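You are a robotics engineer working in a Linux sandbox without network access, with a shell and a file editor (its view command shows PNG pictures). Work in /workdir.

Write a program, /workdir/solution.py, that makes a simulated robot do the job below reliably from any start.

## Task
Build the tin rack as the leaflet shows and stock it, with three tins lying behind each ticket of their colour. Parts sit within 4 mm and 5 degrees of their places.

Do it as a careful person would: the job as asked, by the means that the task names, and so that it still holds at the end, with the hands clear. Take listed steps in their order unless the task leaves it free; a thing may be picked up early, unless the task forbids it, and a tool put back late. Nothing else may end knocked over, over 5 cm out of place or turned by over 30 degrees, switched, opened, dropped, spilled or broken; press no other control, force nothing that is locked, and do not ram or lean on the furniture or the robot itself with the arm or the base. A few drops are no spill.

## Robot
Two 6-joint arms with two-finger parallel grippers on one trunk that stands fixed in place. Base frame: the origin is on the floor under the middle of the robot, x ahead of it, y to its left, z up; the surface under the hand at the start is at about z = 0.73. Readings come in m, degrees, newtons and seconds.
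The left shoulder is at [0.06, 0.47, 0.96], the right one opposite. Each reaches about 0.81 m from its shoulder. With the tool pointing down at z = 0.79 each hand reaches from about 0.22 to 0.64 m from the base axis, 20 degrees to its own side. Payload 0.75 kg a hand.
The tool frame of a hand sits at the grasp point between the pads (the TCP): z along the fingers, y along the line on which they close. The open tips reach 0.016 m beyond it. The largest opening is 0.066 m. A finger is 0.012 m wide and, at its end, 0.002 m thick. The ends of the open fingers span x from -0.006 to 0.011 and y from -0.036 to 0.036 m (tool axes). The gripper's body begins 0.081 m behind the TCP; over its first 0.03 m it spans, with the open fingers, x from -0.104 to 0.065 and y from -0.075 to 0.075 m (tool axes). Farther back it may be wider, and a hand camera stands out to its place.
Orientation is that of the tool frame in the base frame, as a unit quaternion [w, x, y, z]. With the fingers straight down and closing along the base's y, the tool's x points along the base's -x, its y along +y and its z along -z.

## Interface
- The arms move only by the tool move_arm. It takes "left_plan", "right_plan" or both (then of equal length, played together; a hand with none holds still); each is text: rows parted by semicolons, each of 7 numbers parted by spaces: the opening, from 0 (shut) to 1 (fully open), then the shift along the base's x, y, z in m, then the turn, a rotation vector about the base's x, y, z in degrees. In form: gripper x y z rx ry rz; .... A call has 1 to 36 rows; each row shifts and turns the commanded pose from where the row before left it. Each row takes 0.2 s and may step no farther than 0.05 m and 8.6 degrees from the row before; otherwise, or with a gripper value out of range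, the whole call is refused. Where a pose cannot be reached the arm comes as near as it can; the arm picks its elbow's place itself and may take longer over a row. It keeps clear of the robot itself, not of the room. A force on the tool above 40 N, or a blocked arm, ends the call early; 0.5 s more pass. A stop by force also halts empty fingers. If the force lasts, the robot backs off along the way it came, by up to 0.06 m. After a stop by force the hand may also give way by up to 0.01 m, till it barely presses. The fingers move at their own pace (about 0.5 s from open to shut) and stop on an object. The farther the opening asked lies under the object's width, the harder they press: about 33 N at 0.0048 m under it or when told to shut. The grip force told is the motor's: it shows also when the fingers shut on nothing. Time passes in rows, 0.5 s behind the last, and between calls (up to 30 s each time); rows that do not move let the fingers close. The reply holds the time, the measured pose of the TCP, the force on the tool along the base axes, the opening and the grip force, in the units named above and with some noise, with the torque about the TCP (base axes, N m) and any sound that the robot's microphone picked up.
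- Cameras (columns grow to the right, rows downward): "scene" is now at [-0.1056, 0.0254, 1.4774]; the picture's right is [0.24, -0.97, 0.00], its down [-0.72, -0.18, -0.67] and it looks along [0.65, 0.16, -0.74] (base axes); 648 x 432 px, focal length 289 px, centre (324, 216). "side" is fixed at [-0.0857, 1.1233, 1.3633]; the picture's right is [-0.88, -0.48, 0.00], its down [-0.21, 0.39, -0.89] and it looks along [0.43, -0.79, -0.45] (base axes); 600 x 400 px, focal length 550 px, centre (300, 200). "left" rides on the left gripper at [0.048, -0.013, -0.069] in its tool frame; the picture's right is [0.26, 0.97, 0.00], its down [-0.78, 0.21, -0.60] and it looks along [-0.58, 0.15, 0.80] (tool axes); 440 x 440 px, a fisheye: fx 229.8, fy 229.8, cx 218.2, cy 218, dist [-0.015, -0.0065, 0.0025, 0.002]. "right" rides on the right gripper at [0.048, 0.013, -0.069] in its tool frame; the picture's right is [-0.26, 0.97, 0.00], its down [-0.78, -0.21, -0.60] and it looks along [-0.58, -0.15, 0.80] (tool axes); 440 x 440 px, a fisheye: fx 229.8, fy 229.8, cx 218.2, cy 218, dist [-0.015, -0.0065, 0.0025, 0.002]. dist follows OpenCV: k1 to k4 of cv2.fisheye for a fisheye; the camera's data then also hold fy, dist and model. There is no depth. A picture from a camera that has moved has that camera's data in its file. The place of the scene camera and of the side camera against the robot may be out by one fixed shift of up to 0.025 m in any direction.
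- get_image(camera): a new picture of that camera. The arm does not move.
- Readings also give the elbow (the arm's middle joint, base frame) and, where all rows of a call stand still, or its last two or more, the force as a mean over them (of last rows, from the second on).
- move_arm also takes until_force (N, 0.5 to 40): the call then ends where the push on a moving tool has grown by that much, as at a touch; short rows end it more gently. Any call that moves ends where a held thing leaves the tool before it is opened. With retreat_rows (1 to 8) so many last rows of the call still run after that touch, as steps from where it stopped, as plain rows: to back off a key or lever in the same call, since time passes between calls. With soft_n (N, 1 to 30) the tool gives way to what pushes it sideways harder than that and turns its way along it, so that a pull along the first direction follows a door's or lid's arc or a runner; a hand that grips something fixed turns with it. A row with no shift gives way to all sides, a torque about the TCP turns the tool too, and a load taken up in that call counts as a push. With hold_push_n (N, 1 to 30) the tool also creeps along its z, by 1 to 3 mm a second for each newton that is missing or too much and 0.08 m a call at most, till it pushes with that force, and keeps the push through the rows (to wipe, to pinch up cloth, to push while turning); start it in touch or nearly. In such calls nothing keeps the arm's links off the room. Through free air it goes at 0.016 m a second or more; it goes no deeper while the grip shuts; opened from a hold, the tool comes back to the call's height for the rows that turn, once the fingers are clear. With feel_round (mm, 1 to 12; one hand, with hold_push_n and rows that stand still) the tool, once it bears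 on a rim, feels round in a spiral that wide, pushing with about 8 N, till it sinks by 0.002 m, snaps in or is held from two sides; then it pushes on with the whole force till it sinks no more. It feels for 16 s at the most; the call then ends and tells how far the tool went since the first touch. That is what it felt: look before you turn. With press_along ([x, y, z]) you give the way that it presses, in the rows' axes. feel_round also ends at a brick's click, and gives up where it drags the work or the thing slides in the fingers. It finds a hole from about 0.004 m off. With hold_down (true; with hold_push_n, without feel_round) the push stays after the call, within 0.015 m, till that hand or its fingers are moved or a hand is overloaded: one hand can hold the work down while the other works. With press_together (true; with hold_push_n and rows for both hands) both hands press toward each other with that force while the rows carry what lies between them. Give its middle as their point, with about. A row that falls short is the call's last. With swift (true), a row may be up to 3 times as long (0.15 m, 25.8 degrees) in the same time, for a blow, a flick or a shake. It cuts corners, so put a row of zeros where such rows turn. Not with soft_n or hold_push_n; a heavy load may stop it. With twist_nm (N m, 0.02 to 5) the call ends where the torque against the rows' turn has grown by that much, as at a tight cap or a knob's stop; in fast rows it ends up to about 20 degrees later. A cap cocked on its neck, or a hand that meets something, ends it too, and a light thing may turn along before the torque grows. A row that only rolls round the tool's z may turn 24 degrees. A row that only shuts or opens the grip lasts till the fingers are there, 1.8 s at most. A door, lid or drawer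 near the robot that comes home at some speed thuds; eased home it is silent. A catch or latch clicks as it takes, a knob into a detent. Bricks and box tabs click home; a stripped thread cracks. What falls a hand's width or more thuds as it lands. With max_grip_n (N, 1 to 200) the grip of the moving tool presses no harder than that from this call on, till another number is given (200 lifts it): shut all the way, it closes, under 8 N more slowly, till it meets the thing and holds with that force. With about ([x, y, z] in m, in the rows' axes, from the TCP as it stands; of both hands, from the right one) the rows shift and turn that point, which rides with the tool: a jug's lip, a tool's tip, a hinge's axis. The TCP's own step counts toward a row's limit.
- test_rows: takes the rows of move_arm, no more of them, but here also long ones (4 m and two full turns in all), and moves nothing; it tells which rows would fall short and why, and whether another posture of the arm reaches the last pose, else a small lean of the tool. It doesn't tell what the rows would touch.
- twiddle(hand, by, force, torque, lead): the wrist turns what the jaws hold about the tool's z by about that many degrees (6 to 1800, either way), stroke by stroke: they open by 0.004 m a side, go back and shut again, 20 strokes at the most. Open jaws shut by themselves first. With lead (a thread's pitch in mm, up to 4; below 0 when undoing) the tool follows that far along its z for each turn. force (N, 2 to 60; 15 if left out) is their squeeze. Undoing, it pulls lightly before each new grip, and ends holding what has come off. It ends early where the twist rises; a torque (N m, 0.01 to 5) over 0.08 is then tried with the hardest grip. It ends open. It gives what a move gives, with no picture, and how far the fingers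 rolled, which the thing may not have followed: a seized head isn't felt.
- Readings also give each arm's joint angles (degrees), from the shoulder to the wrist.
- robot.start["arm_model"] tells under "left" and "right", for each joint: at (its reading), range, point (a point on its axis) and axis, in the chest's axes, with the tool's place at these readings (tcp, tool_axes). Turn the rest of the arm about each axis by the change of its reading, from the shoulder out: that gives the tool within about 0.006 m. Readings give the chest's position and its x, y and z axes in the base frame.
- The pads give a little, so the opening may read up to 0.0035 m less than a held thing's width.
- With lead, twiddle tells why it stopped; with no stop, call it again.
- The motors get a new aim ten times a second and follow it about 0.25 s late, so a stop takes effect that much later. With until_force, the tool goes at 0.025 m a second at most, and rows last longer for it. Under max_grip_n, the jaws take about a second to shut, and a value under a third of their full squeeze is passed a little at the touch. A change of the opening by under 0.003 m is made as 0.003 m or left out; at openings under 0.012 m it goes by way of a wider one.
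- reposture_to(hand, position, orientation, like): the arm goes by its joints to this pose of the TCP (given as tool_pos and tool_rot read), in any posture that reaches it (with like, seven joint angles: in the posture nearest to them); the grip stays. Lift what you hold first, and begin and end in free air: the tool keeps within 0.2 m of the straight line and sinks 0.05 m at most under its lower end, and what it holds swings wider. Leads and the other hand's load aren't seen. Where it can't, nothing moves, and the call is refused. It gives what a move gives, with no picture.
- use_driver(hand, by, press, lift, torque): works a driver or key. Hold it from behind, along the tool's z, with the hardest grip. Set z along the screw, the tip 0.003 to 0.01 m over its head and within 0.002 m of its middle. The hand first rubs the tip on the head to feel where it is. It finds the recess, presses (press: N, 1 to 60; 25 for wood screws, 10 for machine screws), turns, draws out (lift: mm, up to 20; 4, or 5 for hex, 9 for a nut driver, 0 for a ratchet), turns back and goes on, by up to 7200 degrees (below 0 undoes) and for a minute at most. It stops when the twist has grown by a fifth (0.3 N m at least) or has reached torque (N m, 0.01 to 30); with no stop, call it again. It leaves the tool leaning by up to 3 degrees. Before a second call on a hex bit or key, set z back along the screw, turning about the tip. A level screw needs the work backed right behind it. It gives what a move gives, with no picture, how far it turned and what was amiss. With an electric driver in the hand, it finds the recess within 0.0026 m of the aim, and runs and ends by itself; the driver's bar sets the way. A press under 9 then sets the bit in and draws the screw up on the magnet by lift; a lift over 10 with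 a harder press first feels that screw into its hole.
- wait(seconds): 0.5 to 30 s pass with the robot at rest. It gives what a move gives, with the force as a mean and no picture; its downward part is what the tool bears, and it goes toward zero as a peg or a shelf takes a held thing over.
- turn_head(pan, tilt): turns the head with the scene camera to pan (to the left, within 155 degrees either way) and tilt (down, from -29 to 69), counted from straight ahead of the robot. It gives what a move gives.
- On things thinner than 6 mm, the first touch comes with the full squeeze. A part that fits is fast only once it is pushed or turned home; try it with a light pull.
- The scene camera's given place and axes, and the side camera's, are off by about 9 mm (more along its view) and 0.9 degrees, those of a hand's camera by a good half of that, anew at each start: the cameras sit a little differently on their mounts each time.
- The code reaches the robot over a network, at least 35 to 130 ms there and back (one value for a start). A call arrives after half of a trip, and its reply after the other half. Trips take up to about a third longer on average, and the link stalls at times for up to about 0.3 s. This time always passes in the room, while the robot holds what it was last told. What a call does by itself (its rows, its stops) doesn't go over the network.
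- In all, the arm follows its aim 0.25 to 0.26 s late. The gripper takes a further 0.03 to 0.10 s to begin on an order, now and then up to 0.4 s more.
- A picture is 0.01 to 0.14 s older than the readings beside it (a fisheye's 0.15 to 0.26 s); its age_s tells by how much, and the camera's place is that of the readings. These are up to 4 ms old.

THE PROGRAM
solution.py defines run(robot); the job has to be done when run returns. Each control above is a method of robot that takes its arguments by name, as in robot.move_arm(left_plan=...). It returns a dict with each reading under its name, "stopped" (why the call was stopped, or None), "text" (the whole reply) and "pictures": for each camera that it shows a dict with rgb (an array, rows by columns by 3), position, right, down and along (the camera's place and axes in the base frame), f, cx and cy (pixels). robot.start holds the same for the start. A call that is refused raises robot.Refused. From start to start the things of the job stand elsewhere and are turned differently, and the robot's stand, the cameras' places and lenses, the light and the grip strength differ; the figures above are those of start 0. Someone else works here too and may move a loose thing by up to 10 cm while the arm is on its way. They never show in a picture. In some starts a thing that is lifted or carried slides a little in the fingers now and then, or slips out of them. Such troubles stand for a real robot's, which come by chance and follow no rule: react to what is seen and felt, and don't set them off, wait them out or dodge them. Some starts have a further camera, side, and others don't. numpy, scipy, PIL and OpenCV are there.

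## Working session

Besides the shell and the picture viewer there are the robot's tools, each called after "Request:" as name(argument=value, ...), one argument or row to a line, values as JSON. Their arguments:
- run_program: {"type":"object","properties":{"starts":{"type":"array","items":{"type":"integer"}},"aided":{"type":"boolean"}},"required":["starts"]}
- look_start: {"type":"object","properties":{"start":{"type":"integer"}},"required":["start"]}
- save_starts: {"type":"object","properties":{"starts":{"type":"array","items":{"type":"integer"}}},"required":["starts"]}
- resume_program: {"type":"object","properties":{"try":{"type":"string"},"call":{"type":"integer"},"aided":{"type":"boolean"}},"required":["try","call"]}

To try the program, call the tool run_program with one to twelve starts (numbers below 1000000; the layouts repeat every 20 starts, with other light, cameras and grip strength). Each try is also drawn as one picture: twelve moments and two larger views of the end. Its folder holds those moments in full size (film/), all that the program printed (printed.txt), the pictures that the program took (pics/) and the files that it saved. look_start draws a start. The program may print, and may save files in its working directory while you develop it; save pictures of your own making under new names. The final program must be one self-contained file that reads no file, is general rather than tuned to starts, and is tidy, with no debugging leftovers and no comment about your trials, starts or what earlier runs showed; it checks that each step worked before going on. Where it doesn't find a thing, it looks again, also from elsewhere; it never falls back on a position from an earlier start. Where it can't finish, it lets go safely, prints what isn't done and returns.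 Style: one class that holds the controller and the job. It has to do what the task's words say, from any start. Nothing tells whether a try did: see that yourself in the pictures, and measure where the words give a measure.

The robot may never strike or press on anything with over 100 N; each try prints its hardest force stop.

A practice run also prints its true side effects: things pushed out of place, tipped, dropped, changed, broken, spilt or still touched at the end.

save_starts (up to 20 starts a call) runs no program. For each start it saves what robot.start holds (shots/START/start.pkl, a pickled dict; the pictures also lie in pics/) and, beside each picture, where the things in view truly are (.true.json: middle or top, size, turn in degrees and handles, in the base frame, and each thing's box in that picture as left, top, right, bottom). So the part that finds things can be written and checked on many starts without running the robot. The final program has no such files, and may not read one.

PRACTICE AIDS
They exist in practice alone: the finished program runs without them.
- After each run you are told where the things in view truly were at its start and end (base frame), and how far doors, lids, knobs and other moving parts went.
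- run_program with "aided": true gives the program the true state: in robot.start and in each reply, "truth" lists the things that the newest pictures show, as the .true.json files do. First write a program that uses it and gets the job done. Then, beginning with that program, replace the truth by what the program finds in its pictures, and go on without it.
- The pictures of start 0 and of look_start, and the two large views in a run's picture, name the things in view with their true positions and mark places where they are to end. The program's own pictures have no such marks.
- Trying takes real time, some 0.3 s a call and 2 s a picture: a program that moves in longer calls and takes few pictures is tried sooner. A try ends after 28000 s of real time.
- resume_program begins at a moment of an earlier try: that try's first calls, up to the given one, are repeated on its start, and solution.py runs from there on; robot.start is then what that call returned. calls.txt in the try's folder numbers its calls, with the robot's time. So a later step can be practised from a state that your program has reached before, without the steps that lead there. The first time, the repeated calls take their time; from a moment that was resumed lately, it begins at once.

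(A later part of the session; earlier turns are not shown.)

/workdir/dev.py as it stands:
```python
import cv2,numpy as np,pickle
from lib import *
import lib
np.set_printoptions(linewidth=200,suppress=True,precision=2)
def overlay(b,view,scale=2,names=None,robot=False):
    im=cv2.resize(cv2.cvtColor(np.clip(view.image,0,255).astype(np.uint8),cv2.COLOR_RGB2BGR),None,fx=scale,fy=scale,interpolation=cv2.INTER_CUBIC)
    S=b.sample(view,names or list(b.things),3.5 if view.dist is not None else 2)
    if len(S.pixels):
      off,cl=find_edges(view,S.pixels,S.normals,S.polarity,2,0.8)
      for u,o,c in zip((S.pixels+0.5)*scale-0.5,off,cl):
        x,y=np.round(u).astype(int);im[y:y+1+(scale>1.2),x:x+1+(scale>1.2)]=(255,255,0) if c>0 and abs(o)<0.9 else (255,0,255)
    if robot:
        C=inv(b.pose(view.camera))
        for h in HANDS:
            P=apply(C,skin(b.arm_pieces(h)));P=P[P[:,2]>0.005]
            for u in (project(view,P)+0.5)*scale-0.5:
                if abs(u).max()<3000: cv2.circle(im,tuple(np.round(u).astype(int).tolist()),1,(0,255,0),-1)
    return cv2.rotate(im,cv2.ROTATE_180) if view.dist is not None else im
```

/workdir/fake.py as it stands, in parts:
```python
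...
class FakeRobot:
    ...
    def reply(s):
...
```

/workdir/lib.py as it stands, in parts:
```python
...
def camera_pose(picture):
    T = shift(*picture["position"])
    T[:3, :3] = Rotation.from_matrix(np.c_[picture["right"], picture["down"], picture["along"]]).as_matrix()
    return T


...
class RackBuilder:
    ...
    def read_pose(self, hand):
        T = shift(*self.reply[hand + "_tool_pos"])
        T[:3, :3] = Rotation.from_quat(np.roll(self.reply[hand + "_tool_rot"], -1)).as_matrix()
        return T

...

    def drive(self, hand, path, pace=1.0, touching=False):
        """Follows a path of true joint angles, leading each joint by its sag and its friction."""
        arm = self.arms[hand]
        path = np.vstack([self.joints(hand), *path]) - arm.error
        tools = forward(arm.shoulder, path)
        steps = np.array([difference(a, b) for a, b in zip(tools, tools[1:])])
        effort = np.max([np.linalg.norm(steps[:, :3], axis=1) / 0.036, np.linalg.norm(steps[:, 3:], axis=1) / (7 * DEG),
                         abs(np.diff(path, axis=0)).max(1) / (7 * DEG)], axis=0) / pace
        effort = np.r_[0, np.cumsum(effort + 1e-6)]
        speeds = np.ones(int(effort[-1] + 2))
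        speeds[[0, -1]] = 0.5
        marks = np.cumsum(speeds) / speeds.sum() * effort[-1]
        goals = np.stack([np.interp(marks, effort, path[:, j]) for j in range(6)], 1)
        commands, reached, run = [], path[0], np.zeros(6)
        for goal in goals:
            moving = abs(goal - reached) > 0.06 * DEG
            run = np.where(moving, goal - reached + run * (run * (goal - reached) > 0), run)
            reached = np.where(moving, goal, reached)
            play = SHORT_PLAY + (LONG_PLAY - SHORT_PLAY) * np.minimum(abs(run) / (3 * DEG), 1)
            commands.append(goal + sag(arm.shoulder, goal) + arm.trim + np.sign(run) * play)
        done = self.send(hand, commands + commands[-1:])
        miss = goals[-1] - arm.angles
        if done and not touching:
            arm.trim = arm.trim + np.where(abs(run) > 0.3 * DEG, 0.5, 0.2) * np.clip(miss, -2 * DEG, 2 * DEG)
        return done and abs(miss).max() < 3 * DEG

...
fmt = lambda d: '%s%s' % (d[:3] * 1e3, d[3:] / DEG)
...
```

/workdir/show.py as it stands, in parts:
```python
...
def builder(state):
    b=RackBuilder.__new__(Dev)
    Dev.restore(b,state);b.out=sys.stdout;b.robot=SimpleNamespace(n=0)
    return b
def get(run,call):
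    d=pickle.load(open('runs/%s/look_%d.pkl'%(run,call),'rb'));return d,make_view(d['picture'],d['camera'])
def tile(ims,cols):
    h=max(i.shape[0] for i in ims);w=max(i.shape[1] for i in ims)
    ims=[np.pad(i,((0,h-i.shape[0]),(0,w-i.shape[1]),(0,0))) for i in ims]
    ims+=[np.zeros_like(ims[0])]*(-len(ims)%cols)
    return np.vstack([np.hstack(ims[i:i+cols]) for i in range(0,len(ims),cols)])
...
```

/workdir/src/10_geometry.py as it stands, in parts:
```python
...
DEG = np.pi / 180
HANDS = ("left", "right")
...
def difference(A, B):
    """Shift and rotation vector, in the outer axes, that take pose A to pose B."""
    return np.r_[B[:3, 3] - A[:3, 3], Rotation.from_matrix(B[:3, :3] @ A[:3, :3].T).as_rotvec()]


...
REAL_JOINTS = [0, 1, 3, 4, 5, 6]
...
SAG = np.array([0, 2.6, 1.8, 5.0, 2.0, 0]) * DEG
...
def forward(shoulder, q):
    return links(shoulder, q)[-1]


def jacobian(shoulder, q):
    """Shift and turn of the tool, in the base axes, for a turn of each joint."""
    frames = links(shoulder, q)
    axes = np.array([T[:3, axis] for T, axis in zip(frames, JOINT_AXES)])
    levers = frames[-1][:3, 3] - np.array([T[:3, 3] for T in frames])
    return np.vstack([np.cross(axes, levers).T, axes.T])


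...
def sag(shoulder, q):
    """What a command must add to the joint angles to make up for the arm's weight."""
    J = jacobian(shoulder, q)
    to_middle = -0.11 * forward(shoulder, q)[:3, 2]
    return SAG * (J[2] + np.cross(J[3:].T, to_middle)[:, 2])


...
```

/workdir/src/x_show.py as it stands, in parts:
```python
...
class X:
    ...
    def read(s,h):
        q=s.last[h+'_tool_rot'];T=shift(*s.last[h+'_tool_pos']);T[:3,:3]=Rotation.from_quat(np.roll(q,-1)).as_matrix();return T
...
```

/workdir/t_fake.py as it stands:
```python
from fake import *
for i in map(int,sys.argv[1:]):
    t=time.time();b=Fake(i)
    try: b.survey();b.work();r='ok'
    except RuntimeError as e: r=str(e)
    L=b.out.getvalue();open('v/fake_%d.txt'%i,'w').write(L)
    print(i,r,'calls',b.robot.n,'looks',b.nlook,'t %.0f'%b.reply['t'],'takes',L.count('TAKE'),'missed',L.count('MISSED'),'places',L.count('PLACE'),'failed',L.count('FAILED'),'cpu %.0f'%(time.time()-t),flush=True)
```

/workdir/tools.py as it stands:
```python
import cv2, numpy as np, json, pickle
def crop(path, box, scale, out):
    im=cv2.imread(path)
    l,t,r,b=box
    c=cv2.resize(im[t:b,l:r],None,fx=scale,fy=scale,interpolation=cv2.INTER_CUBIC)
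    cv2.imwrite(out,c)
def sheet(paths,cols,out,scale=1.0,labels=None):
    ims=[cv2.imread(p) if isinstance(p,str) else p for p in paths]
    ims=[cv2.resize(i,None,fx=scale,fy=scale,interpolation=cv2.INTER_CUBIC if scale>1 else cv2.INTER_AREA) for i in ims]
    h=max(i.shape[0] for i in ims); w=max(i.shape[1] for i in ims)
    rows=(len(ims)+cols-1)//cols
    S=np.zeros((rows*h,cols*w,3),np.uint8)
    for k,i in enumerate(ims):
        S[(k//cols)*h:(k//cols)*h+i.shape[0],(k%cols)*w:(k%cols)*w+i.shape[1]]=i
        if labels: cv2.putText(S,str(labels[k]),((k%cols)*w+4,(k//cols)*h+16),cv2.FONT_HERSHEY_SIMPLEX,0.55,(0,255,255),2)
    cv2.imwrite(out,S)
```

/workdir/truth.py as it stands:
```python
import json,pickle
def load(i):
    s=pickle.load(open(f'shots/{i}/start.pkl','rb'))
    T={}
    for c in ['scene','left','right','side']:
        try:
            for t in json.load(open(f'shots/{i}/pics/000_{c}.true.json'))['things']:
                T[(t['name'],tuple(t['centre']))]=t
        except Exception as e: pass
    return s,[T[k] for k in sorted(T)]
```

```bash
cd /workdir
for s in 1 6 8 3 5 2; do echo == $s; grep -E "TAKE|MISSED|DONE|GAVE|TEXT|FAILED" runs/007_start$s/dev.txt | cut -c1-150; done
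```

```text
== 1
[23 54] TAKE left ramp 3 u12.5 y0.0 z21.3 p-0.0f roll 0
[77 135] DONE ramp 3 [ 0.3 -0.5 -1.2][ 0.2  0.1 -0.1] 82s
[77 135] TAKE left ramp 2 u-0.5 y0.0 z25.9 p30.0f roll 0
[99 180] DONE ramp 2 [ 0.3  0.6 -1.4][0.3 0.2 0. ] 45s
[99 180] TAKE left ramp 4 u12.5 y0.0 z21.3 p-0.0f roll 5
[120 223] DONE ramp 4 [-0.  -0.  -1.6][ 0.3 -0.  -0.2] 43s
[120 223] TAKE right divider 22 u15.0 y0.0 z51.6 p0.0 roll 0
[139 254] DONE divider 22 [-1.1  0.3 -0.4][0.3 0.3 0.2] 31s
[139 254] TAKE left divider 8 u15.0 y0.0 z51.6 p-0.0f roll 0
[181 310] DONE divider 8 [-0.5 -0.5 -0.1][0.3 0.1 0.1] 56s
[181 310] TAKE left divider 9 u15.0 y0.0 z51.6 p0.0 roll 0
[201 339] DONE divider 9 [-0.8 -0.  -1.4][-0.3  0.5  0.1] 29s
[201 339] TAKE left divider 10 u-5.0 y0.0 z47.7 p15.0f roll 0
[285 456] NOT DONE divider 10 [ 1.1 -1.  30.7][-0.2 -0.2 -0. ] 116s
[285 456] GAVE UP the divider would not go into its place
== 6
[23 54] TAKE left ramp 2 u-13.5 y0.0 z23.6 p45.0f roll 0
[65 118] DONE ramp 2 [ 0.5 -0.5 -1.3][ 0.   0.1 -0. ] 65s
[65 118] TAKE left ramp 3 u25.5 y0.0 z30.6 p-30.0f roll 0
[73 141] TAKE right ramp 3 u-13.5 y0.0 z23.6 p30.0f roll 0
[96 181] DONE ramp 3 [ 0.4  0.6 -1.5][ 0.2  0.1 -0. ] 62s
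[96 181] TAKE left ramp 4 u12.5 y0.0 z28.3 p15.0 roll 5
[117 219] DONE ramp 4 [-0.   0.2 -1.3][0.8 0.2 0.3] 38s
[117 219] TAKE right divider 22 u15.0 y0.0 z51.6 p0.0 roll 0
[138 258] DONE divider 22 [-0.5  0.4 -0.6][ 0.4  0.5 -0.2] 39s
[138 258] TAKE left divider 8 u-5.0 y0.0 z58.7 p45.0 roll 0
[145 273] TAKE right divider 8 u35.0 y0.0 z55.6 p-15.0 roll 0
[166 302] DONE divider 8 [-0.8 -0.4  0.2][ 0.2 -0.3  0. ] 44s
[166 302] TAKE left divider 9 u15.0 y0.0 z51.6 p15.0 roll 0
[196 342] DONE divider 9 [-0.7  0.6 -1.1][-0.1  0.3  0. ] 41s
[196 342] TAKE left divider 10 u15.0 y0.0 z51.6 p30.0f roll 0
[217 382] DONE divider 10 [-0.8  0.1 -0.9][ 0.4  0.2 -0.3] 39s
[217 382] TAKE right header 21 u20.0 y0.0 z38.5 p-30.0 roll 0
[237 414] DONE header 21 [-0.4  0.  -0.8][ 0.2  0.1 -0. ] 33s
[237 414] TAKE left ticket 5 u0.0 y0.0 z33.0 p30.0 roll 0
[319 532] NOT DONE ticket 5 [-1.2  0.1 39.6][ 0.1 -0.  -0.2] 117s
[319 532] GAVE UP the ticket would not go into its place
== 8
[23 53] TAKE left ramp 3 u25.5 y0.0 z30.6 p-30.0f roll 0
[30 67] TAKE right ramp 3 u-13.5 y0.0 z23.6 p30.0f roll 0
[52 102] DONE ramp 3 [ 0.4  0.2 -1.3][-0.1  0.1 -0.1] 49s
[52 102] TAKE left ramp 2 u12.5 y0.0 z21.3 p0.0 roll 0
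[72 137] DONE ramp 2 [ 0.6 -0.  -1.4][0.7 0.2 0. ] 34s
[72 137] TAKE left ramp 4 u12.5 y0.0 z28.3 p15.0f roll 5
[93 178] DONE ramp 4 [-0.5  0.4 -1.5][ 0.3  0.1 -0.1] 41s
[93 178] TAKE right divider 22 u-5.0 y0.0 z47.7 p-0.0f roll 0
[113 211] DONE divider 22 [0.2 0.  0.7][ 0.1 -0.5 -0.3] 34s
[113 211] TAKE left divider 8 u15.0 y0.0 z51.6 p0.0 roll 0
[132 242] DONE divider 8 [ 0.4  0.3 -1.4][-0.1 -0.4 -0.1] 31s
[132 242] TAKE left divider 10 u15.0 y0.0 z51.6 p15.0 roll 0
[185 312] DONE divider 10 [ 0.1  0.  -0.7][ 0.2  0.  -0. ] 70s
[185 312] TAKE left divider 9 u15.0 y0.0 z51.6 p30.0f roll 0
[269 430] NOT DONE divider 9 [-2.2  0.1 26.8][ 0.3  0.3 -0.1] 118s
[269 430] GAVE UP the divider would not go into its place
== 3
[23 53] TAKE left ramp 3 u12.5 y0.0 z21.3 p15.0 roll 0
[42 87] DONE ramp 3 [ 0.3  0.1 -1.1][ 0.2  0.3 -0.1] 34s
[42 87] TAKE left ramp 2 u-0.5 y0.0 z25.9 p30.0f roll 0
[63 128] DONE ramp 2 [-2.8 -0.3 -1.7][0.1 0.  0.1] 41s
[63 128] TAKE left ramp 4 u12.5 y0.0 z21.3 p0.0 roll 5
[82 157] DONE ramp 4 [-0.7  0.  -1.1][ 0.4  0.1 -0.1] 30s
[82 157] TAKE right divider 22 u-5.0 y0.0 z47.7 p-0.0f roll 0
[101 185] DONE divider 22 [-1.4  0.2 -0.6][0.1 0.2 0.1] 28s
[101 185] TAKE left divider 8 u15.0 y0.0 z51.6 p0.0 roll 0
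[120 214] DONE divider 8 [ 0.2  0.1 -1.3][-0.3  0.1 -0.1] 29s
[120 214] TAKE left divider 9 u-5.0 y0.0 z47.7 p15.0f roll 0
[141 252] DONE divider 9 [-1.  -0.4 -0.3][ 0.4  0.1 -0.1] 38s
[141 252] TAKE left divider 10 u15.0 y0.0 z51.6 p15.0 roll 0
[160 280] DONE divider 10 [-0.5  0.5 -0.9][-0.   0.2  0.1] 28s
[160 280] TAKE right header 21 u0.0 y0.0 z38.5 p0.0 roll 0
[168 297] TAKE left header 21 u-60.0 y0.0 z38.5 p45.0f roll 0
[189 325] DONE header 21 [ 0.4 -0.1 -0.6][-0.2 -0.4 -0. ] 44s
[189 325] TAKE left ticket 5 u0.0 y0.0 z30.0 p10.0 roll 0
[272 436] NOT DONE ticket 5 [ 0.5  0.9 42.7][ 0.3 -0.2  0.2] 111s
[272 436] GAVE UP the ticket would not go into its place
== 5
[23 54] TAKE left ramp 3 u12.5 y0.0 z21.3 p15.0 roll 0
[53 102] DONE ramp 3 [ 0.5 -0.5 -1.1][ 0.1  0.2 -0. ] 48s
[53 102] TAKE left ramp 2 u-0.5 y0.0 z25.9 p30.0f roll 0
[75 148] DONE ramp 2 [ 0.1 -0.5 -1.4][ 0.1  0.1 -0. ] 46s
[75 148] TAKE left ramp 4 u12.5 y0.0 z21.3 p0.0 roll 5
[77 153] MISSED gap 62.7 force 0 
[77 153] NOT DONE ramp 4 [-23.7 259.3  -1.3][  0.2  -0.1 -84.2] 5s
[77 153] GAVE UP the ramp is not where it was
== 2
[23 50] TAKE left ramp 2 u12.5 y0.0 z21.3 p0.0 roll 0
[29 64] TEXT stopped in row 4 (left hand): the held thing left the tool; the commanded pose is now the measured one []
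[29 64] l move [389 441 844] err [-178.8  208.1   38.7] [ -2.5  -2.4 -81.8] F [-0.2 -0.9 -0.3] gap 0.0 FAILED off [-164.6  226.2   78.9][ -0.1   0.5 -
[29 64] NOT DONE ramp 2 [-164.6  226.2   78.9][ -0.1   0.5 -82.7] 14s
[29 64] GAVE UP the ramp slipped out
```

View /workdir/runs/007_start6/film.png

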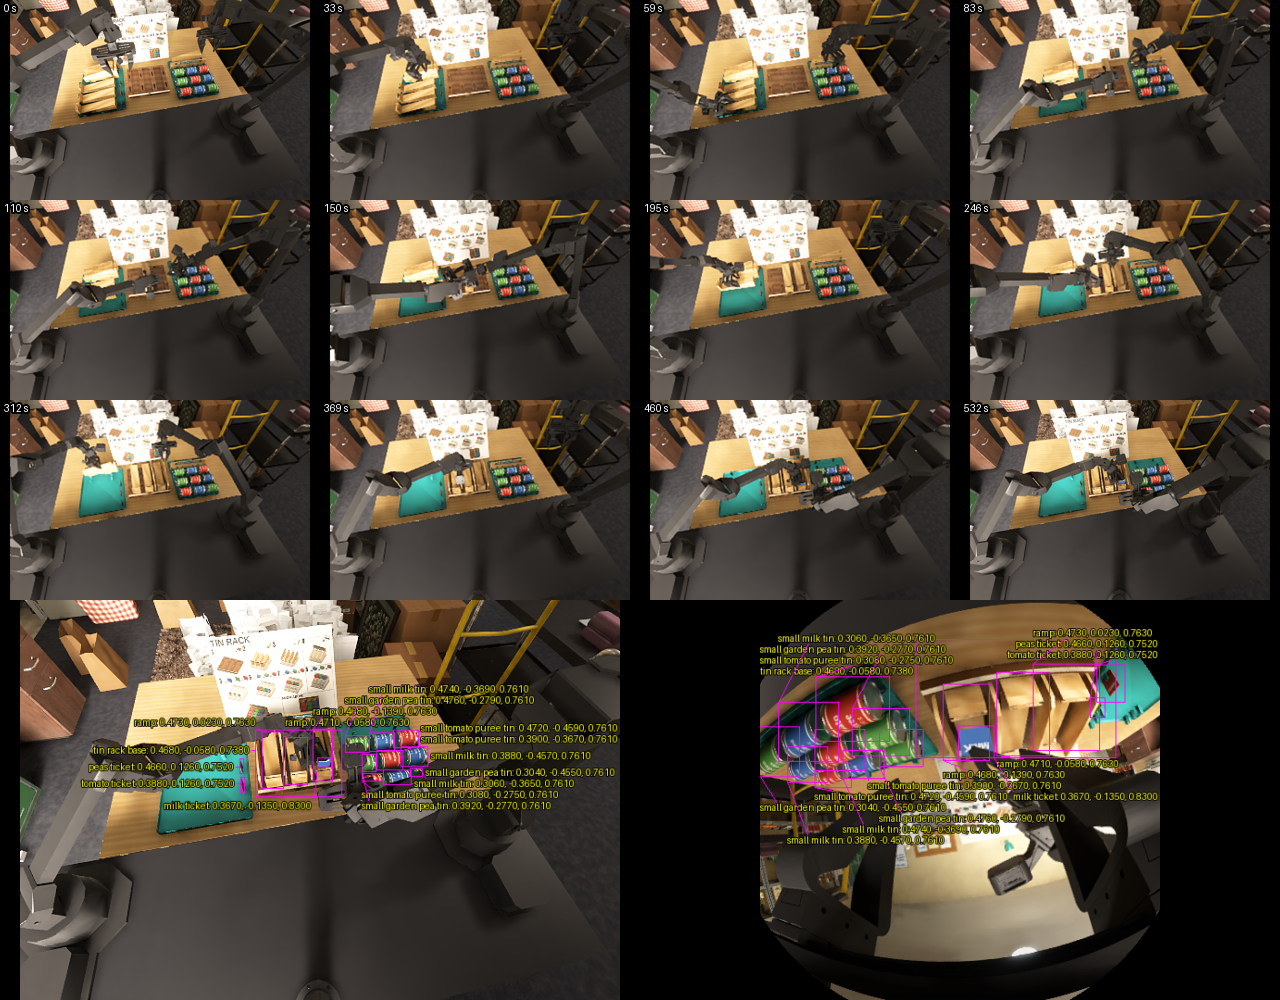

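```bash
cd /workdir; cat > lg.sh <<'EOF'
#!/bin/bash
# lg.sh RUN from to : compact log
awk -v a=$2 -v b=$3 '{n=substr($1,2)+0} n>=a && n<=b' runs/$1/dev.txt | sed -E 's/ +/ /g; s/\[ /[/g; s/ \]/]/g; s/ [0-9.]+s cam/ cam/; s/-0\. /0 /g; s/-0\.\]/0]/g; s/\. / /g; s/\.\]/]/g; s/(tin|partstray|tinstray)[0-9]*:[0-9]+\/[0-9.]+ ([a-z])/\2/g' | cut -c1-${4:-220}
EOF
chmod +x lg.sh; ./lg.sh 007_start1 23 77
```

```text
[23 54] look right cam [0.3 -0.3 -0.4][0.2 0.3 0] base[0.3 0.2 0][0 0 0] 
[23 54] MARK bring ramp 3 to y=0
[23 54] TAKE left ramp 3 u12.5 y0.0 z21.3 p-0.0f roll 0
[24 56] l move [393 359 819] err [-1.4 1.1 -1.8] [0.1 0.2 0.4] F [1.2 -1.5 3.1] gap 62.1 
[25 56] look left cam [0.8 0.1 -0.1][0 0.1 0] ramp3:132/0.86 
[26 58] l move [395 358 766] err [0.4 0.9 0.1] [0 -0.1 -0.3] F [0.9 -0.6 2.8] gap 62.1 
[27 60] took gap 49.5 force 33 u11.6 y-0.0 z21.2 p-0.1f
[28 61] l touch [394 359 790] err [-1 1 -0.5] [0.3 0.3 -0.3] F [0 0.1 -6.8] gap 49.5 
[28 61] PLACE left ramp 3 u11.6 y-0.0 z21.2 p-0.1f
[30 72] l move [452 43 807] err [-1.6 0.8 0.1] [0.1 0.2 -0.3] F [-10.9 11.5 -1.4] gap 49.5 off [-1.3 0.8 40.2][0.1 0.2 -0.3]
[31 72] look left cam [-0.8 0.5 -0.4][0 0.1 0.1] base:130/0.90 ramp3:119/0.93 ramp 3[0.3 -0.1 0][0.1 0 0.1] off [-3.6 0.8 39.9][0.1 0.4 -0.1]
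[32 80] r move [447 -112 870] err [1.4 -2 0] [0.1 -0.1 0.1] F [-0.2 1 3] gap 66.0 
[33 82] l move [453 44 781] err [-0.6 2.1 -3.5] [0.6 0 0] F [-2.8 2.7 -0.2] gap 49.5 off [-0.4 2.4 14.4][0.6 0 0]
[34 82] look right cam [0.1 -1.1 0.1][0 0 -0.2] base:335/0.99 ramp3:142/0.80 ramp 3[-1.8 0 -0.1][0.1 0.4 0] off [-2.3 2.4 14.2][0.7 0.4 0]
[35 82] look left cam [0.1 0 0][0 0.1 -0.1] base:156/0.96 ramp3:119/0.87 ramp 3[0.2 0 -0.1][-0.1 -0.3 0] off [-3.1 1.9 14.1][0.5 0.1 -0.1]
[36 84] l touch [456 41 771] err [1 -1.2 8.3] [-0.1 -0.2 -0.3] F [-2.2 -0.1 9.1] gap 49.6 off [1.1 -1.3 3.3][-0.1 -0.2 -0.3]
[37 89] l touch [457 40 770] err [1.4 -1.7 8] [0 -0.4 -0.2] F [8.7 -8.4 2.7] gap 49.5 off [1.5 -1.8 2.9][0 -0.4 -0.2]
[38 89] look right cam [0 0.1 0.1][0 0 0] base:299/0.99 ramp3:102/0.77 ramp 3[0.7 0 0.1][0.1 -1.9 0] base[1.2 -1.1 0][0 0 0] off [0.9 -0.6 3.1][0.1 -2.2 -0.1]
[39 89] look left cam [-0.1 0 0][0 0 0] base:167/0.95 ramp3:117/0.95 ramp 3[0.3 0 -0.2][0 -0.1 -0.1] off [-0.4 -0.6 3][0.1 -2.3 -0.1]
[40 90] l touch [456 41 793] err [-0.9 0.1 -4.3] [0.4 0.2 -0.2] F [-0.9 -1.1 -6.5] gap 49.5 off [-0.9 0.3 25.6][0.4 0.1 -0.2]
[40 90] PLACE left ramp 3 u12.6 y0.1 z21.1 p-2.1f
[41 92] l move [457 41 804] err [-0.2 -0.2 -3] [0.3 0.1 -0.2] F [-0.5 -0.1 -6] gap 49.5 off [-0.2 0 36.9][0.3 0.1 -0.2]
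[42 92] look left cam [0 0 0][-0.1 -0.1 0.1] base:129/0.93 ramp3:118/0.92 ramp 3[0.7 0 0.2][0 -0.1 0] off [-0.9 -0.2 37.2][0.3 0.1 -0.2]
[43 94] r move [445 -110 869] err [-1.1 0.6 -0.4] [-0.2 0 0.2] F [-2.2 -3.1 -1] gap 66.0 
[44 95] l move [456 42 784] err [-0.3 0.9 -0.4] [0.4 0.2 -0.1] F [-11.7 12.6 0.7] gap 49.5 off [-0.3 1.1 17.6][0.4 0.2 -0.1]
[45 95] look right cam [0.1 -0.2 0.1][0 0 0] base:338/0.99 ramp3:139/0.81 ramp 3[-1.2 0 -0.1][0 0.3 0] off [-1.6 1.1 17.4][0.4 0.5 -0.1]
[46 95] look left cam [-0.1 0.2 -0.1][0 0.1 0] base:141/0.94 ramp3:118/0.92 ramp 3[0.3 0 0][0 -0.3 0] off [-3 1.1 17.4][0.4 0.4 -0.1]
[47 97] l touch [460 37 777] err [3.2 -3.6 15.1] [-0.8 -0.8 -0.1] F [-11.7 12.1 11.2] gap 49.5 off [3.4 -4.2 10.1][-0.8 -0.7 -0.1]
[48 102] l touch [462 37 778] err [4.5 -4.4 15.7] [-1 -1.1 -0.1] F [-4.7 5.3 1.2] gap 49.5 off [4.9 -5.2 10.7][-1.1 -1.1 -0.1]
[49 102] look right cam [0 0 0][0 0 0] base:312/1.00 ramp3:144/0.90 ramp 3[-0.5 0 0.1][0 1.3 0] off [4.3 -5.2 10.8][-1 0.2 -0.1]
[50 102] look left cam [0 0.1 0][0 0 0] base:151/0.91 ramp3:119/0.91 ramp 3[0 0 0.1][0 -0.1 -0.1] off [2.8 -5.2 10.7][-1 0.2 -0.2]
[51 104] l touch [460 41 796] err [3.3 0.4 -1] [-0.1 -0.1 -0.2] F [12.8 -13.4 -5.1] gap 49.5 off [3.5 0.2 29][-0.1 -0.1 -0.2]
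[51 104] PLACE left ramp 3 u12.8 y0.1 z21.1 p-0.9f
[52 106] l move [458 43 801] err [1.1 1.7 -5.5] [0.4 0.4 -0.3] F [3.8 -2.9 -6.5] gap 49.5 off [1.1 2 34.5][0.4 0.4 -0.3]
[53 106] look left cam [0 0 0.1][0 0 0] base:135/0.95 ramp3:118/0.92 ramp 3[0.8 0 0.3][0 0 0] off [0.5 1.8 34.8][0.4 0.4 -0.3]
[54 108] r move [448 -111 871] err [1.5 -0.4 1.4] [0 -0.4 0] F [0 1.7 2.2] gap 66.0 
[55 109] l move [460 38 792] err [4.2 -2.6 7.1] [-0.7 -0.8 0.2] F [2.6 0.1 0.5] gap 49.5 off [4.5 -3.3 25.1][-0.7 -0.7 0.2]
[56 109] look right cam [0 0 0][0 0 0] base:333/0.96 ramp3:141/0.81 ramp 3[-1 0 -0.2][0 0.2 0] off [3.5 -3.4 24.8][-0.7 -0.5 0.2]
[57 109] look left cam [0 0 0][0 0 0] base:162/0.96 ramp3:119/0.86 ramp 3[0.1 0 0][0 -0.2 -0.1] off [2 -3.5 24.7][-0.7 -0.5 0.2]
[58 111] l touch [457 40 771] err [0.5 -0.6 8.6] [-0.3 -0.4 -0.2] F [1 -2.3 7.7] gap 49.5 off [0.7 -0.7 3.6][-0.3 -0.4 -0.2]
[59 116] l touch [459 39 771] err [1.6 -1.8 8.6] [-0.2 -0.4 -0.1] F [10.6 -11.1 0.6] gap 49.5 off [1.7 -2 3.6][-0.2 -0.4 -0.1]
[60 116] look right cam [0 0 0.1][0 0 0] base:299/0.99 ramp3:107/0.79 ramp 3[0.5 0 0][0 -2.1 0] base[0.8 -1.1 0][0 0 -0.1] off [1.4 -0.8 3.6][-0.2 -2.5 -0.1]
[61 116] look left cam [0 0.1 0][0 0 0] base:165/0.95 ramp3:117/0.96 ramp 3[0.2 0 -0.3][0 -0.2 -0.1] off [-0.1 -0.7 3.4][-0.1 -2.5 -0.1]
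[62 118] l touch [458 41 794] err [-0.9 0.9 -2.7] [0.3 0.1 0.1] F [-6.1 5.1 -3.1] gap 49.5 off [-0.8 1 27.2][0.3 0 0.1]
[62 118] PLACE left ramp 3 u12.9 y0.1 z20.9 p-3.1f
[63 120] l move [458 40 805] err [-0.9 0.6 -1.6] [0.3 0.1 0] F [2.5 -5.2 -5.7] gap 49.5 off [-0.9 0.8 38.3][0.3 0.1 0]
[64 120] look left cam [0 0.1 -0.8][0.1 0 0] base:126/0.93 ramp3:116/0.92 ramp 3[0.9 0 0][0 0 0] off [-1.6 0.9 38][0.4 0.2 0]
[65 121] r move [448 -112 869] err [-0.4 -0.1 -0.5] [-0.2 0.1 0] F [-1.8 -0.9 -2.3] gap 66.0 
[66 123] l move [460 38 791] err [1.7 -1.4 5.9] [-0.4 -0.5 0.2] F [0.5 -1.7 1.4] gap 49.5 off [1.9 -1.8 24][-0.5 -0.5 0.2]
[67 123] look right cam [0.2 -0.1 0][0 0 0] base:336/0.97 ramp3:140/0.84 ramp 3[-0.9 0 0.2][0 0.1 0] off [0.9 -2 24.1][-0.4 -0.3 0.2]
[68 123] look left cam [0.2 0.1 0.4][-0.1 0 0] base:140/0.97 ramp3:117/0.87 ramp 3[0 0 -0.4][0 -0.1 -0.1] off [-0.7 -2.3 24.2][-0.5 -0.3 0.1]
[69 125] l touch [459 40 771] err [0.8 -0.1 8.6] [-0.4 -0.4 -0.1] F [4.8 -5.5 8.8] gap 49.5 off [1 -0.3 3.6][-0.4 -0.4 -0.1]
[70 130] l touch [459 39 765] err [0.6 -0.3 2.8] [-0.2 -0.2 0] F [12.4 -12.8 -2] gap 49.5 off [0.7 -0.4 -2.2][-0.2 -0.2 0]
[71 130] look right cam [0 0 0.1][0 0 0] base:303/0.98 ramp3:99/0.80 ramp 3[0 0 0.6][0 0.4 0] off [0.4 -0.2 -1.5][-0.2 0.2 0]
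[72 130] look left cam [-0.1 0 0.2][0 0 0] base:164/0.91 ramp3:117/0.94 ramp 3[0.2 0.1 -0.3][0 -0.2 -0.2] off [-0.9 -0.6 -1.4][-0.2 0.2 -0.1]
[73 132] l touch [459 39 765] err [1.2 0.3 0] [-0.1 -0.3 0] F [9.5 -10.3 -2.3] gap 49.5 
[75 135] l move [460 39 822] err [0.4 0.1 1.2] [-0.2 -0.4 0] F [2.1 -1.6 -4.7] gap 59.5 
[76 135] look right cam [0 -0.1 -0.1][0 0 0] base:312/0.97 ramp3:122/0.83 ramp 3[1.3 0.4 0.1][0.7 0 0.1] 
[77 135] look left cam [-0.1 0 0][0 0 0] base:304/0.93 ramp3:131/0.94 ramp 3[-0.1 -0.2 0.1][-0.3 0 -0.1] 
[77 135] DONE ramp 3 [0.3 -0.5 -1.2][0.2 0.1 -0.1] 82s
[77 135] MARK bring ramp 2 to y=-81
[77 135] TAKE left ramp 2 u-0.5 y0.0 z25.9 p30.0f roll 0
```

```bash
cd /workdir; cat > t_mount.py <<'EOF'
from show import *
run=sys.argv[1]
for f in sorted(glob.glob('runs/%s/look_*.pkl'%run),key=lambda f:int(f.split('_')[-1][:-4]))[:70]:
    d=pickle.load(open(f,'rb'));h=d['camera'].split()[0]
    if h!='left': continue
    b=builder(d['before']);T=b.read_pose(h);C=camera_pose(d['picture']);M=b.arms[h].mount
    print(d['call'],fmt(difference(T@M,C)),'yaw',round(np.degrees(np.arctan2(-T[1,0],-T[0,0]))),d['picture'].get('age_s'))
EOF
python t_mount.py 007_start1
```

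```text
5 [-0.48 -1.05  0.2 ][0.06 0.04 0.03] yaw -45 0.191
7 [-2.   -1.04  0.55][ 0.03 -0.06 -0.05] yaw -100 0.179
9 [ 0.35 -0.03  0.05][ 0.03 -0.08  0.01] yaw 0 0.188
11 [-0.06 -0.27  0.21][ 0.06  0.02 -0.03] yaw -5 0.168
13 [-0.36  1.16 -0.27][0.12 0.12 0.01] yaw 70 0.172
25 [-0.66  1.5  -0.34][-0.05  0.13 -0.06] yaw 90 0.172
31 [-2.34  0.43 -0.01][-0.03  0.04  0.02] yaw -176 0.178
35 [-1.96  0.75 -0.12][-0.24 -0.13  0.08] yaw -176 0.2
39 [-2.18  0.73  0.11][-0.05 -0.03  0.03] yaw -176 0.183
42 [-2.41  0.83  0.13][-0.    0.    0.02] yaw -176 0.176
46 [-2.22  0.47  0.01][-0.03  0.04 -0.  ] yaw -176 0.169
50 [-2.42  0.77 -0.34][-0.12  0.   -0.04] yaw -176 0.191
53 [-2.29  0.82 -0.13][-0.08 -0.02 -0.03] yaw -176 0.19
57 [-2.39  0.79 -0.21][-0.02 -0.02 -0.  ] yaw -176 0.197
61 [-2.45  1.01 -0.05][-0.17 -0.01 -0.04] yaw -176 0.187
64 [-2.29  0.64  0.29][-0.06  0.04  0.06] yaw -176 0.18
68 [-2.45  0.7  -0.17][-0.07  0.07  0.04] yaw -176 0.17
72 [-2.13  0.77 -0.01][-0.11  0.09  0.01] yaw -176 0.193
77 [-2.42  0.7  -0.17][-0.04  0.04 -0.02] yaw -176 0.179
80 [-0.66  0.91 -0.95][ 0.01  0.18 -0.02] yaw 90 0.189
87 [-1.61  0.64 -1.13][-0.1   0.07 -0.05] yaw -177 0.197
91 [-1.72  0.52 -0.63][-0.07 -0.03 -0.  ] yaw -176 0.192
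94 [-1.69  0.69 -0.78][-0.14  0.01 -0.04] yaw -176 0.176
99 [-2.    1.14 -0.54][-0.19 -0.05 -0.04] yaw -176 0.174
102 [-0.51  1.63  0.15][-0.05  0.11 -0.01] yaw 91 0.171
108 [-2.23  0.77  0.08][-0.08  0.04 -0.03] yaw -177 0.187
112 [-2.23  0.87 -0.36][-0.04  0.   -0.01] yaw -176 0.198
115 [-1.96  0.6   0.1 ][-0.07  0.05 -0.05] yaw -176 0.196
120 [-2.37  0.68  0.  ][-0.12  0.   -0.03] yaw -176 0.169
130 [ 0.12 -0.77  0.5 ][ 0.09 -0.01  0.01] yaw -20 0.19
133 [ 0.02 -0.77  0.4 ][ 0.04 -0.03  0.02] yaw -20 0.191
138 [ 0.31 -0.74  0.66][-0.01  0.02 -0.07] yaw -19 0.183
141 [-0.61  1.47  0.08][-0.04  0.17  0.04] yaw 91 0.19
147 [-2.02  0.73 -0.14][-0.09  0.09 -0.03] yaw -177 0.175
151 [-2.48  0.78 -0.53][-0.17 -0.01 -0.05] yaw -176 0.192
155 [-2.24  0.48 -0.09][-0.02  0.02  0.03] yaw -176 0.2
158 [-2.5   1.05 -0.25][-0.18  0.02  0.05] yaw -176 0.185
162 [-2.23  0.94 -0.09][-0.    0.08  0.05] yaw -176 0.176
166 [-2.25  0.66 -0.39][-0.11  0.06  0.03] yaw -176 0.181
169 [-2.47  0.68 -0.21][-0.13  0.08 -0.02] yaw -176 0.189
```

```bash
cd /workdir; cat > t_mount.py <<'EOF'
from show import *
for run in sys.argv[1:]:
  for hand in HANDS:
    A=[];B=[];R=[]
    for f in sorted(glob.glob('runs/%s/look_*.pkl'%run),key=lambda f:int(f.split('_')[-1][:-4])):
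        d=pickle.load(open(f,'rb'));h=d['camera'].split()[0]
        if h!=hand: continue
        b=builder(d['before']);a=b.arms[h];T=b.read_pose(h);C=camera_pose(d['picture'])
        F=forward(a.shoulder,np.array(b.reply[h+'_joint angles'])[REAL_JOINTS]*DEG*a.signs)
        A.append(difference(F,T));B.append(C[:3,3]-F[:3,3]);R.append(F[:3,:3])
    A=np.array(A);M=np.concatenate([np.array(R),np.broadcast_to(np.eye(3),(len(R),3,3))],2).reshape(-1,6);x,res=np.linalg.lstsq(M,np.ravel(B),rcond=None)[:2]
    print(run,hand,len(A),'reading-FK',fmt(A.mean(0)),'sd',fmt(A.std(0)),'| cam mount',x[:3]*1e3,'offset',x[3:]*1e3,'rms',np.sqrt(res/len(M))*1e3)
EOF
python t_mount.py 007_start1 007_start6 007_start8 007_start3
```

```text
007_start1 left 71 reading-FK [-0.37  0.26  0.2 ][-0.03  0.03  0.05] sd [0.28 0.29 0.34][0.06 0.07 0.06] | cam mount [ 47.74 -12.56 -69.13] offset [-1.46  0.62  1.11] rms [0.3]
007_start1 right 50 reading-FK [-0.34 -0.1   0.05][ 0.03  0.01 -0.02] sd [0.29 0.23 0.31][0.06 0.06 0.06] | cam mount [ 47.79  12.66 -69.17] offset [-0.81  1.    0.5 ] rms [0.24]
007_start6 left 75 reading-FK [-0.18  0.16  0.24][-0.03  0.02  0.02] sd [0.32 0.24 0.42][0.07 0.06 0.07] | cam mount [ 47.8  -12.63 -69.24] offset [0.6  0.42 0.86] rms [0.32]
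007_start6 right 58 reading-FK [-0.13 -0.26  0.17][ 0.02 -0.01 -0.05] sd [0.31 0.25 0.31][0.07 0.06 0.06] | cam mount [ 47.62  12.63 -68.86] offset [ 0.42 -0.96  0.61] rms [0.28]
007_start8 left 66 reading-FK [-0.18  0.16  0.35][-0.03 -0.    0.04] sd [0.26 0.25 0.35][0.07 0.06 0.06] | cam mount [ 47.82 -12.66 -69.1 ] offset [-0.17  1.36  1.25] rms [0.27]
007_start8 right 48 reading-FK [-0.26 -0.21  0.16][ 0.04  0.01 -0.04] sd [0.28 0.25 0.34][0.06 0.05 0.06] | cam mount [ 47.88  12.83 -69.39] offset [0.92 0.41 0.48] rms [0.25]
007_start3 left 66 reading-FK [-0.22  0.25  0.18][-0.02 -0.01  0.03] sd [0.27 0.25 0.34][0.06 0.06 0.06] | cam mount [ 47.82 -12.7  -69.37] offset [-0.43 -0.84  0.87] rms [0.28]
007_start3 right 49 reading-FK [-0.16 -0.2   0.1 ][ 0.02 -0.01 -0.04] sd [0.28 0.33 0.34][0.07 0.06 0.06] | cam mount [ 47.86  12.66 -68.91] offset [-1.47 -0.62  0.78] rms [0.3]
```

```bash
cd /workdir; cat > a_fr2.py <<'EOF'
from show import *
import matplotlib; matplotlib.use('Agg')
import matplotlib.pyplot as plt
W={'ramp':2.2,'divider':.6,'header':.5,'ticket':.03,'tin':1.7}
rows=[]
for f in sorted(sum([glob.glob('runs/%s_*/moves.pkl'%r) for r in sys.argv[1:]],[])):
    for m in pickle.load(open(f,'rb')):
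        if m['touching'] and m['path'][-1][1]>m['q0'][1]-0.002 or abs(m['path'][-1]-m['q']).max()>3*DEG: continue
        sh=np.array([0.06,0.47*(1 if m['hand']=='left' else -1),0.96]);P=np.vstack([m['q0'],m['path']]);run=np.zeros(6);reached=P[0]
        for g in P[1:]:
            mv=abs(g-reached)>0.06*DEG;run=np.where(mv,g-reached+run*(run*(g-reached)>0),run);reached=np.where(mv,g,reached)
        rows.append(dict(f=f,hand=m['hand'],lag=m['cmd']-m['q'],g=sag(sh,m['q'])/np.where(SAG>0,SAG,1),w=(W[m['held'].split()[0]] if m['held'] else 0)*jacobian(sh,m['q'])[2],run=run,moved=m['q']-m['q0'],pace=m['pace'],miss=m['path'][-1]-m['q'],q=m['q'],trim=m['trim']))
D={k:np.array([r[k] for r in rows]) for k in rows[0]};print(len(rows))
fig,ax=plt.subplots(3,4,figsize=(18,11))
for j in range(6):
    ok=abs(D['run'][:,j])>0.5*DEG;s=np.sign(D['run'][:,j])
    A=np.c_[np.ones(len(s)),D['g'][:,j],D['w'][:,j],s,s*abs(D['g'][:,j]),s*abs(D['w'][:,j])];x=np.linalg.lstsq(A[ok],D['lag'][ok,j]/DEG,rcond=1e-4)[0];r=D['lag'][:,j]/DEG-A@x
    print(j,np.round(x,3).tolist(),'rms %.3f'%r[ok].std(),'miss rms %.3f'%(D['miss'][ok,j].std()/DEG),'g range',D['g'][:,j].min().round(2),D['g'][:,j].max().round(2),'per start',[round(float((r*s)[ok&(D['f']==f)&(D['hand']=='left')].mean()),2) for f in np.unique(D['f'])])
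    y=D['lag'][:,j]/DEG-A[:,:3]@x[:3]
    a=ax.flat[2*j];a.scatter(np.sign(D['run'][:,j])*np.sqrt(abs(D['run'][:,j])/DEG),y,c=D['pace'],s=6);a.set_title('joint %d vs sqrt run'%j);a.grid()
    a=ax.flat[2*j+1];a.scatter(D['g'][ok,j] if SAG[j] else D['q'][ok,j],y[ok],c=abs(D['w'][ok,j]),s=6);a.set_title('vs g');a.grid()
plt.tight_layout();plt.savefig('v/s.png',dpi=90)
EOF
python a_fr2.py 007
```

```text
Traceback (most recent call last):
  File "/workdir/a_fr2.py", line 2, in <module>
    import matplotlib; matplotlib.use('Agg')
    ^^^^^^^^^^^^^^^^^
ModuleNotFoundError: No module named 'matplotlib'
```

View /workdir/v/s.png

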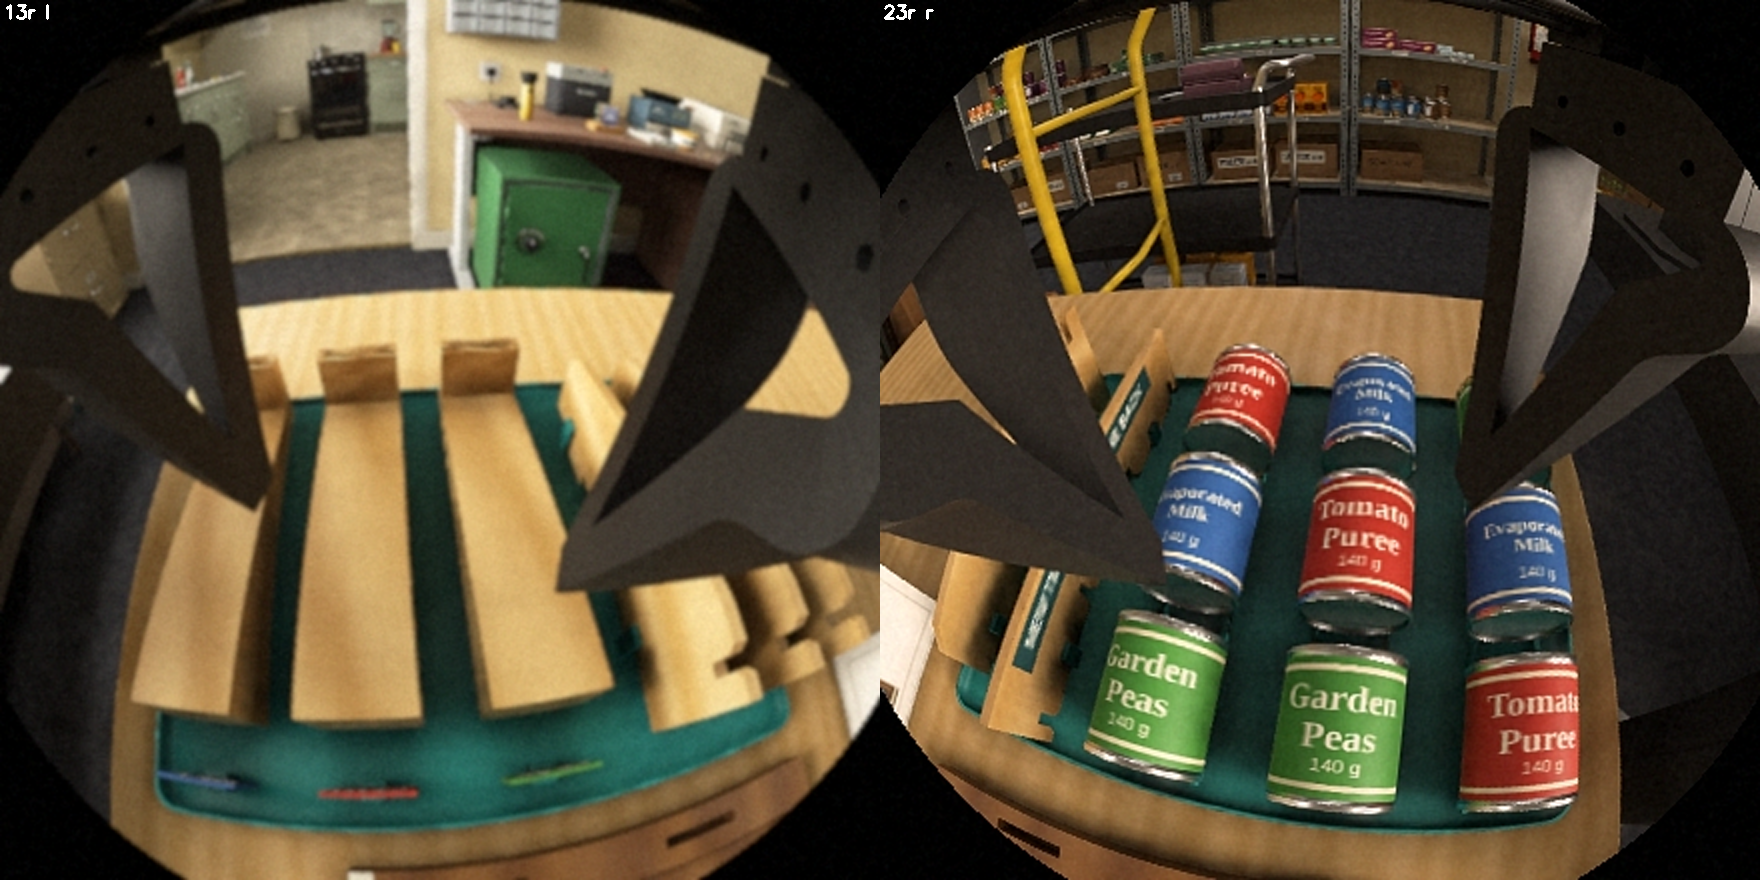

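```bash
cd /workdir; cat >> tools.py <<'EOF'
def scatter(x,y,c=None,title='',w=430,h=300):
    im=np.full((h,w,3),255,np.uint8);x0,x1,y0,y1=x.min(),x.max()+1e-9,y.min(),y.max()+1e-9
    X=lambda v:int(35+(v-x0)/(x1-x0)*(w-45));Y=lambda v:int(h-20-(v-y0)/(y1-y0)*(h-40))
    def ticks(a,b):
        s=10**np.floor(np.log10((b-a)/4));s*=[k for k in(1,2,5,10) if (b-a)/s/k<9][0];return np.arange(np.ceil(a/s),b/s)*s
    for v in ticks(x0,x1): cv2.line(im,(X(v),15),(X(v),h-20),(215,)*3);cv2.putText(im,'%g'%round(v,4),(X(v)-10,h-5),0,0.38,(0,0,0))
    for v in ticks(y0,y1): cv2.line(im,(35,Y(v)),(w,Y(v)),(215,)*3);cv2.putText(im,'%g'%round(v,4),(1,Y(v)+4),0,0.38,(0,0,0))
    c=np.zeros(len(x)) if c is None else (c-c.min())/(np.ptp(c)+1e-9)
    for a,b,k in zip(x,y,c): cv2.circle(im,(X(a),Y(b)),2,(int(255*(1-k)),int(160*(1-abs(2*k-1))),int(255*k)),-1)
    cv2.putText(im,title,(40,12),0,0.45,(0,0,0));return im
EOF
python - <<'EOF'
p='/workdir/a_fr2.py';s=open(p).read()
s=s.replace("import matplotlib; matplotlib.use('Agg')\nimport matplotlib.pyplot as plt\n","from tools import scatter\n").replace("fig,ax=plt.subplots(3,4,figsize=(18,11))","ims=[]")
i=s.index("    a=ax.flat[2*j]")
s=s[:i]+'''    ims.append(scatter(np.sign(D['run'][:,j])*np.sqrt(abs(D['run'][:,j])/DEG),y,D['pace'],'joint %d vs sqrt run (pace)'%j))
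    ims.append(scatter(D['g'][ok,j] if SAG[j] else D['q'][ok,j],y[ok],abs(D['w'][ok,j]),'vs g (load)'))
cv2.imwrite('v/s.png',tile(ims,4))
'''
open(p,'w').write(s)
EOF
python a_fr2.py 007
```

```text
478
0 [-0.011, 0.0, 0.0, 0.267, 0.0, 0.0] rms 0.155 miss rms 0.205 g range 0.0 0.0 per start [0.06, 0.02, 0.01, -0.02, 0.0, -0.04]
1 [-0.019, 2.354, 0.321, 0.025, 1.376, 0.109] rms 0.308 miss rms 0.372 g range -0.63 -0.25 per start [0.04, 0.07, -0.02, 0.0, -0.03, 0.01]
2 [0.857, 5.008, -0.012, 0.137, 0.801, 0.128] rms 0.562 miss rms 0.541 g range -0.34 -0.06 per start [0.03, 0.09, -0.06, -0.0, 0.08, -0.11]
3 [0.013, 5.408, 0.67, 0.142, -0.147, -0.482] rms 0.315 miss rms 0.410 g range -0.06 0.06 per start [-0.05, 0.0, 0.01, 0.06, 0.02, -0.02]
4 [-0.034, -0.439, -0.485, 0.094, 1.855, 0.461] rms 0.366 miss rms 0.380 g range -0.04 0.07 per start [0.03, 0.06, 0.01, 0.0, 0.02, -0.05]
5 [-0.018, 0.0, 0.0, 0.307, 0.0, 0.0] rms 0.368 miss rms 0.442 g range 0.0 0.0 per start [0.06, 0.03, 0.01, 0.09, -0.02, -0.06]
```

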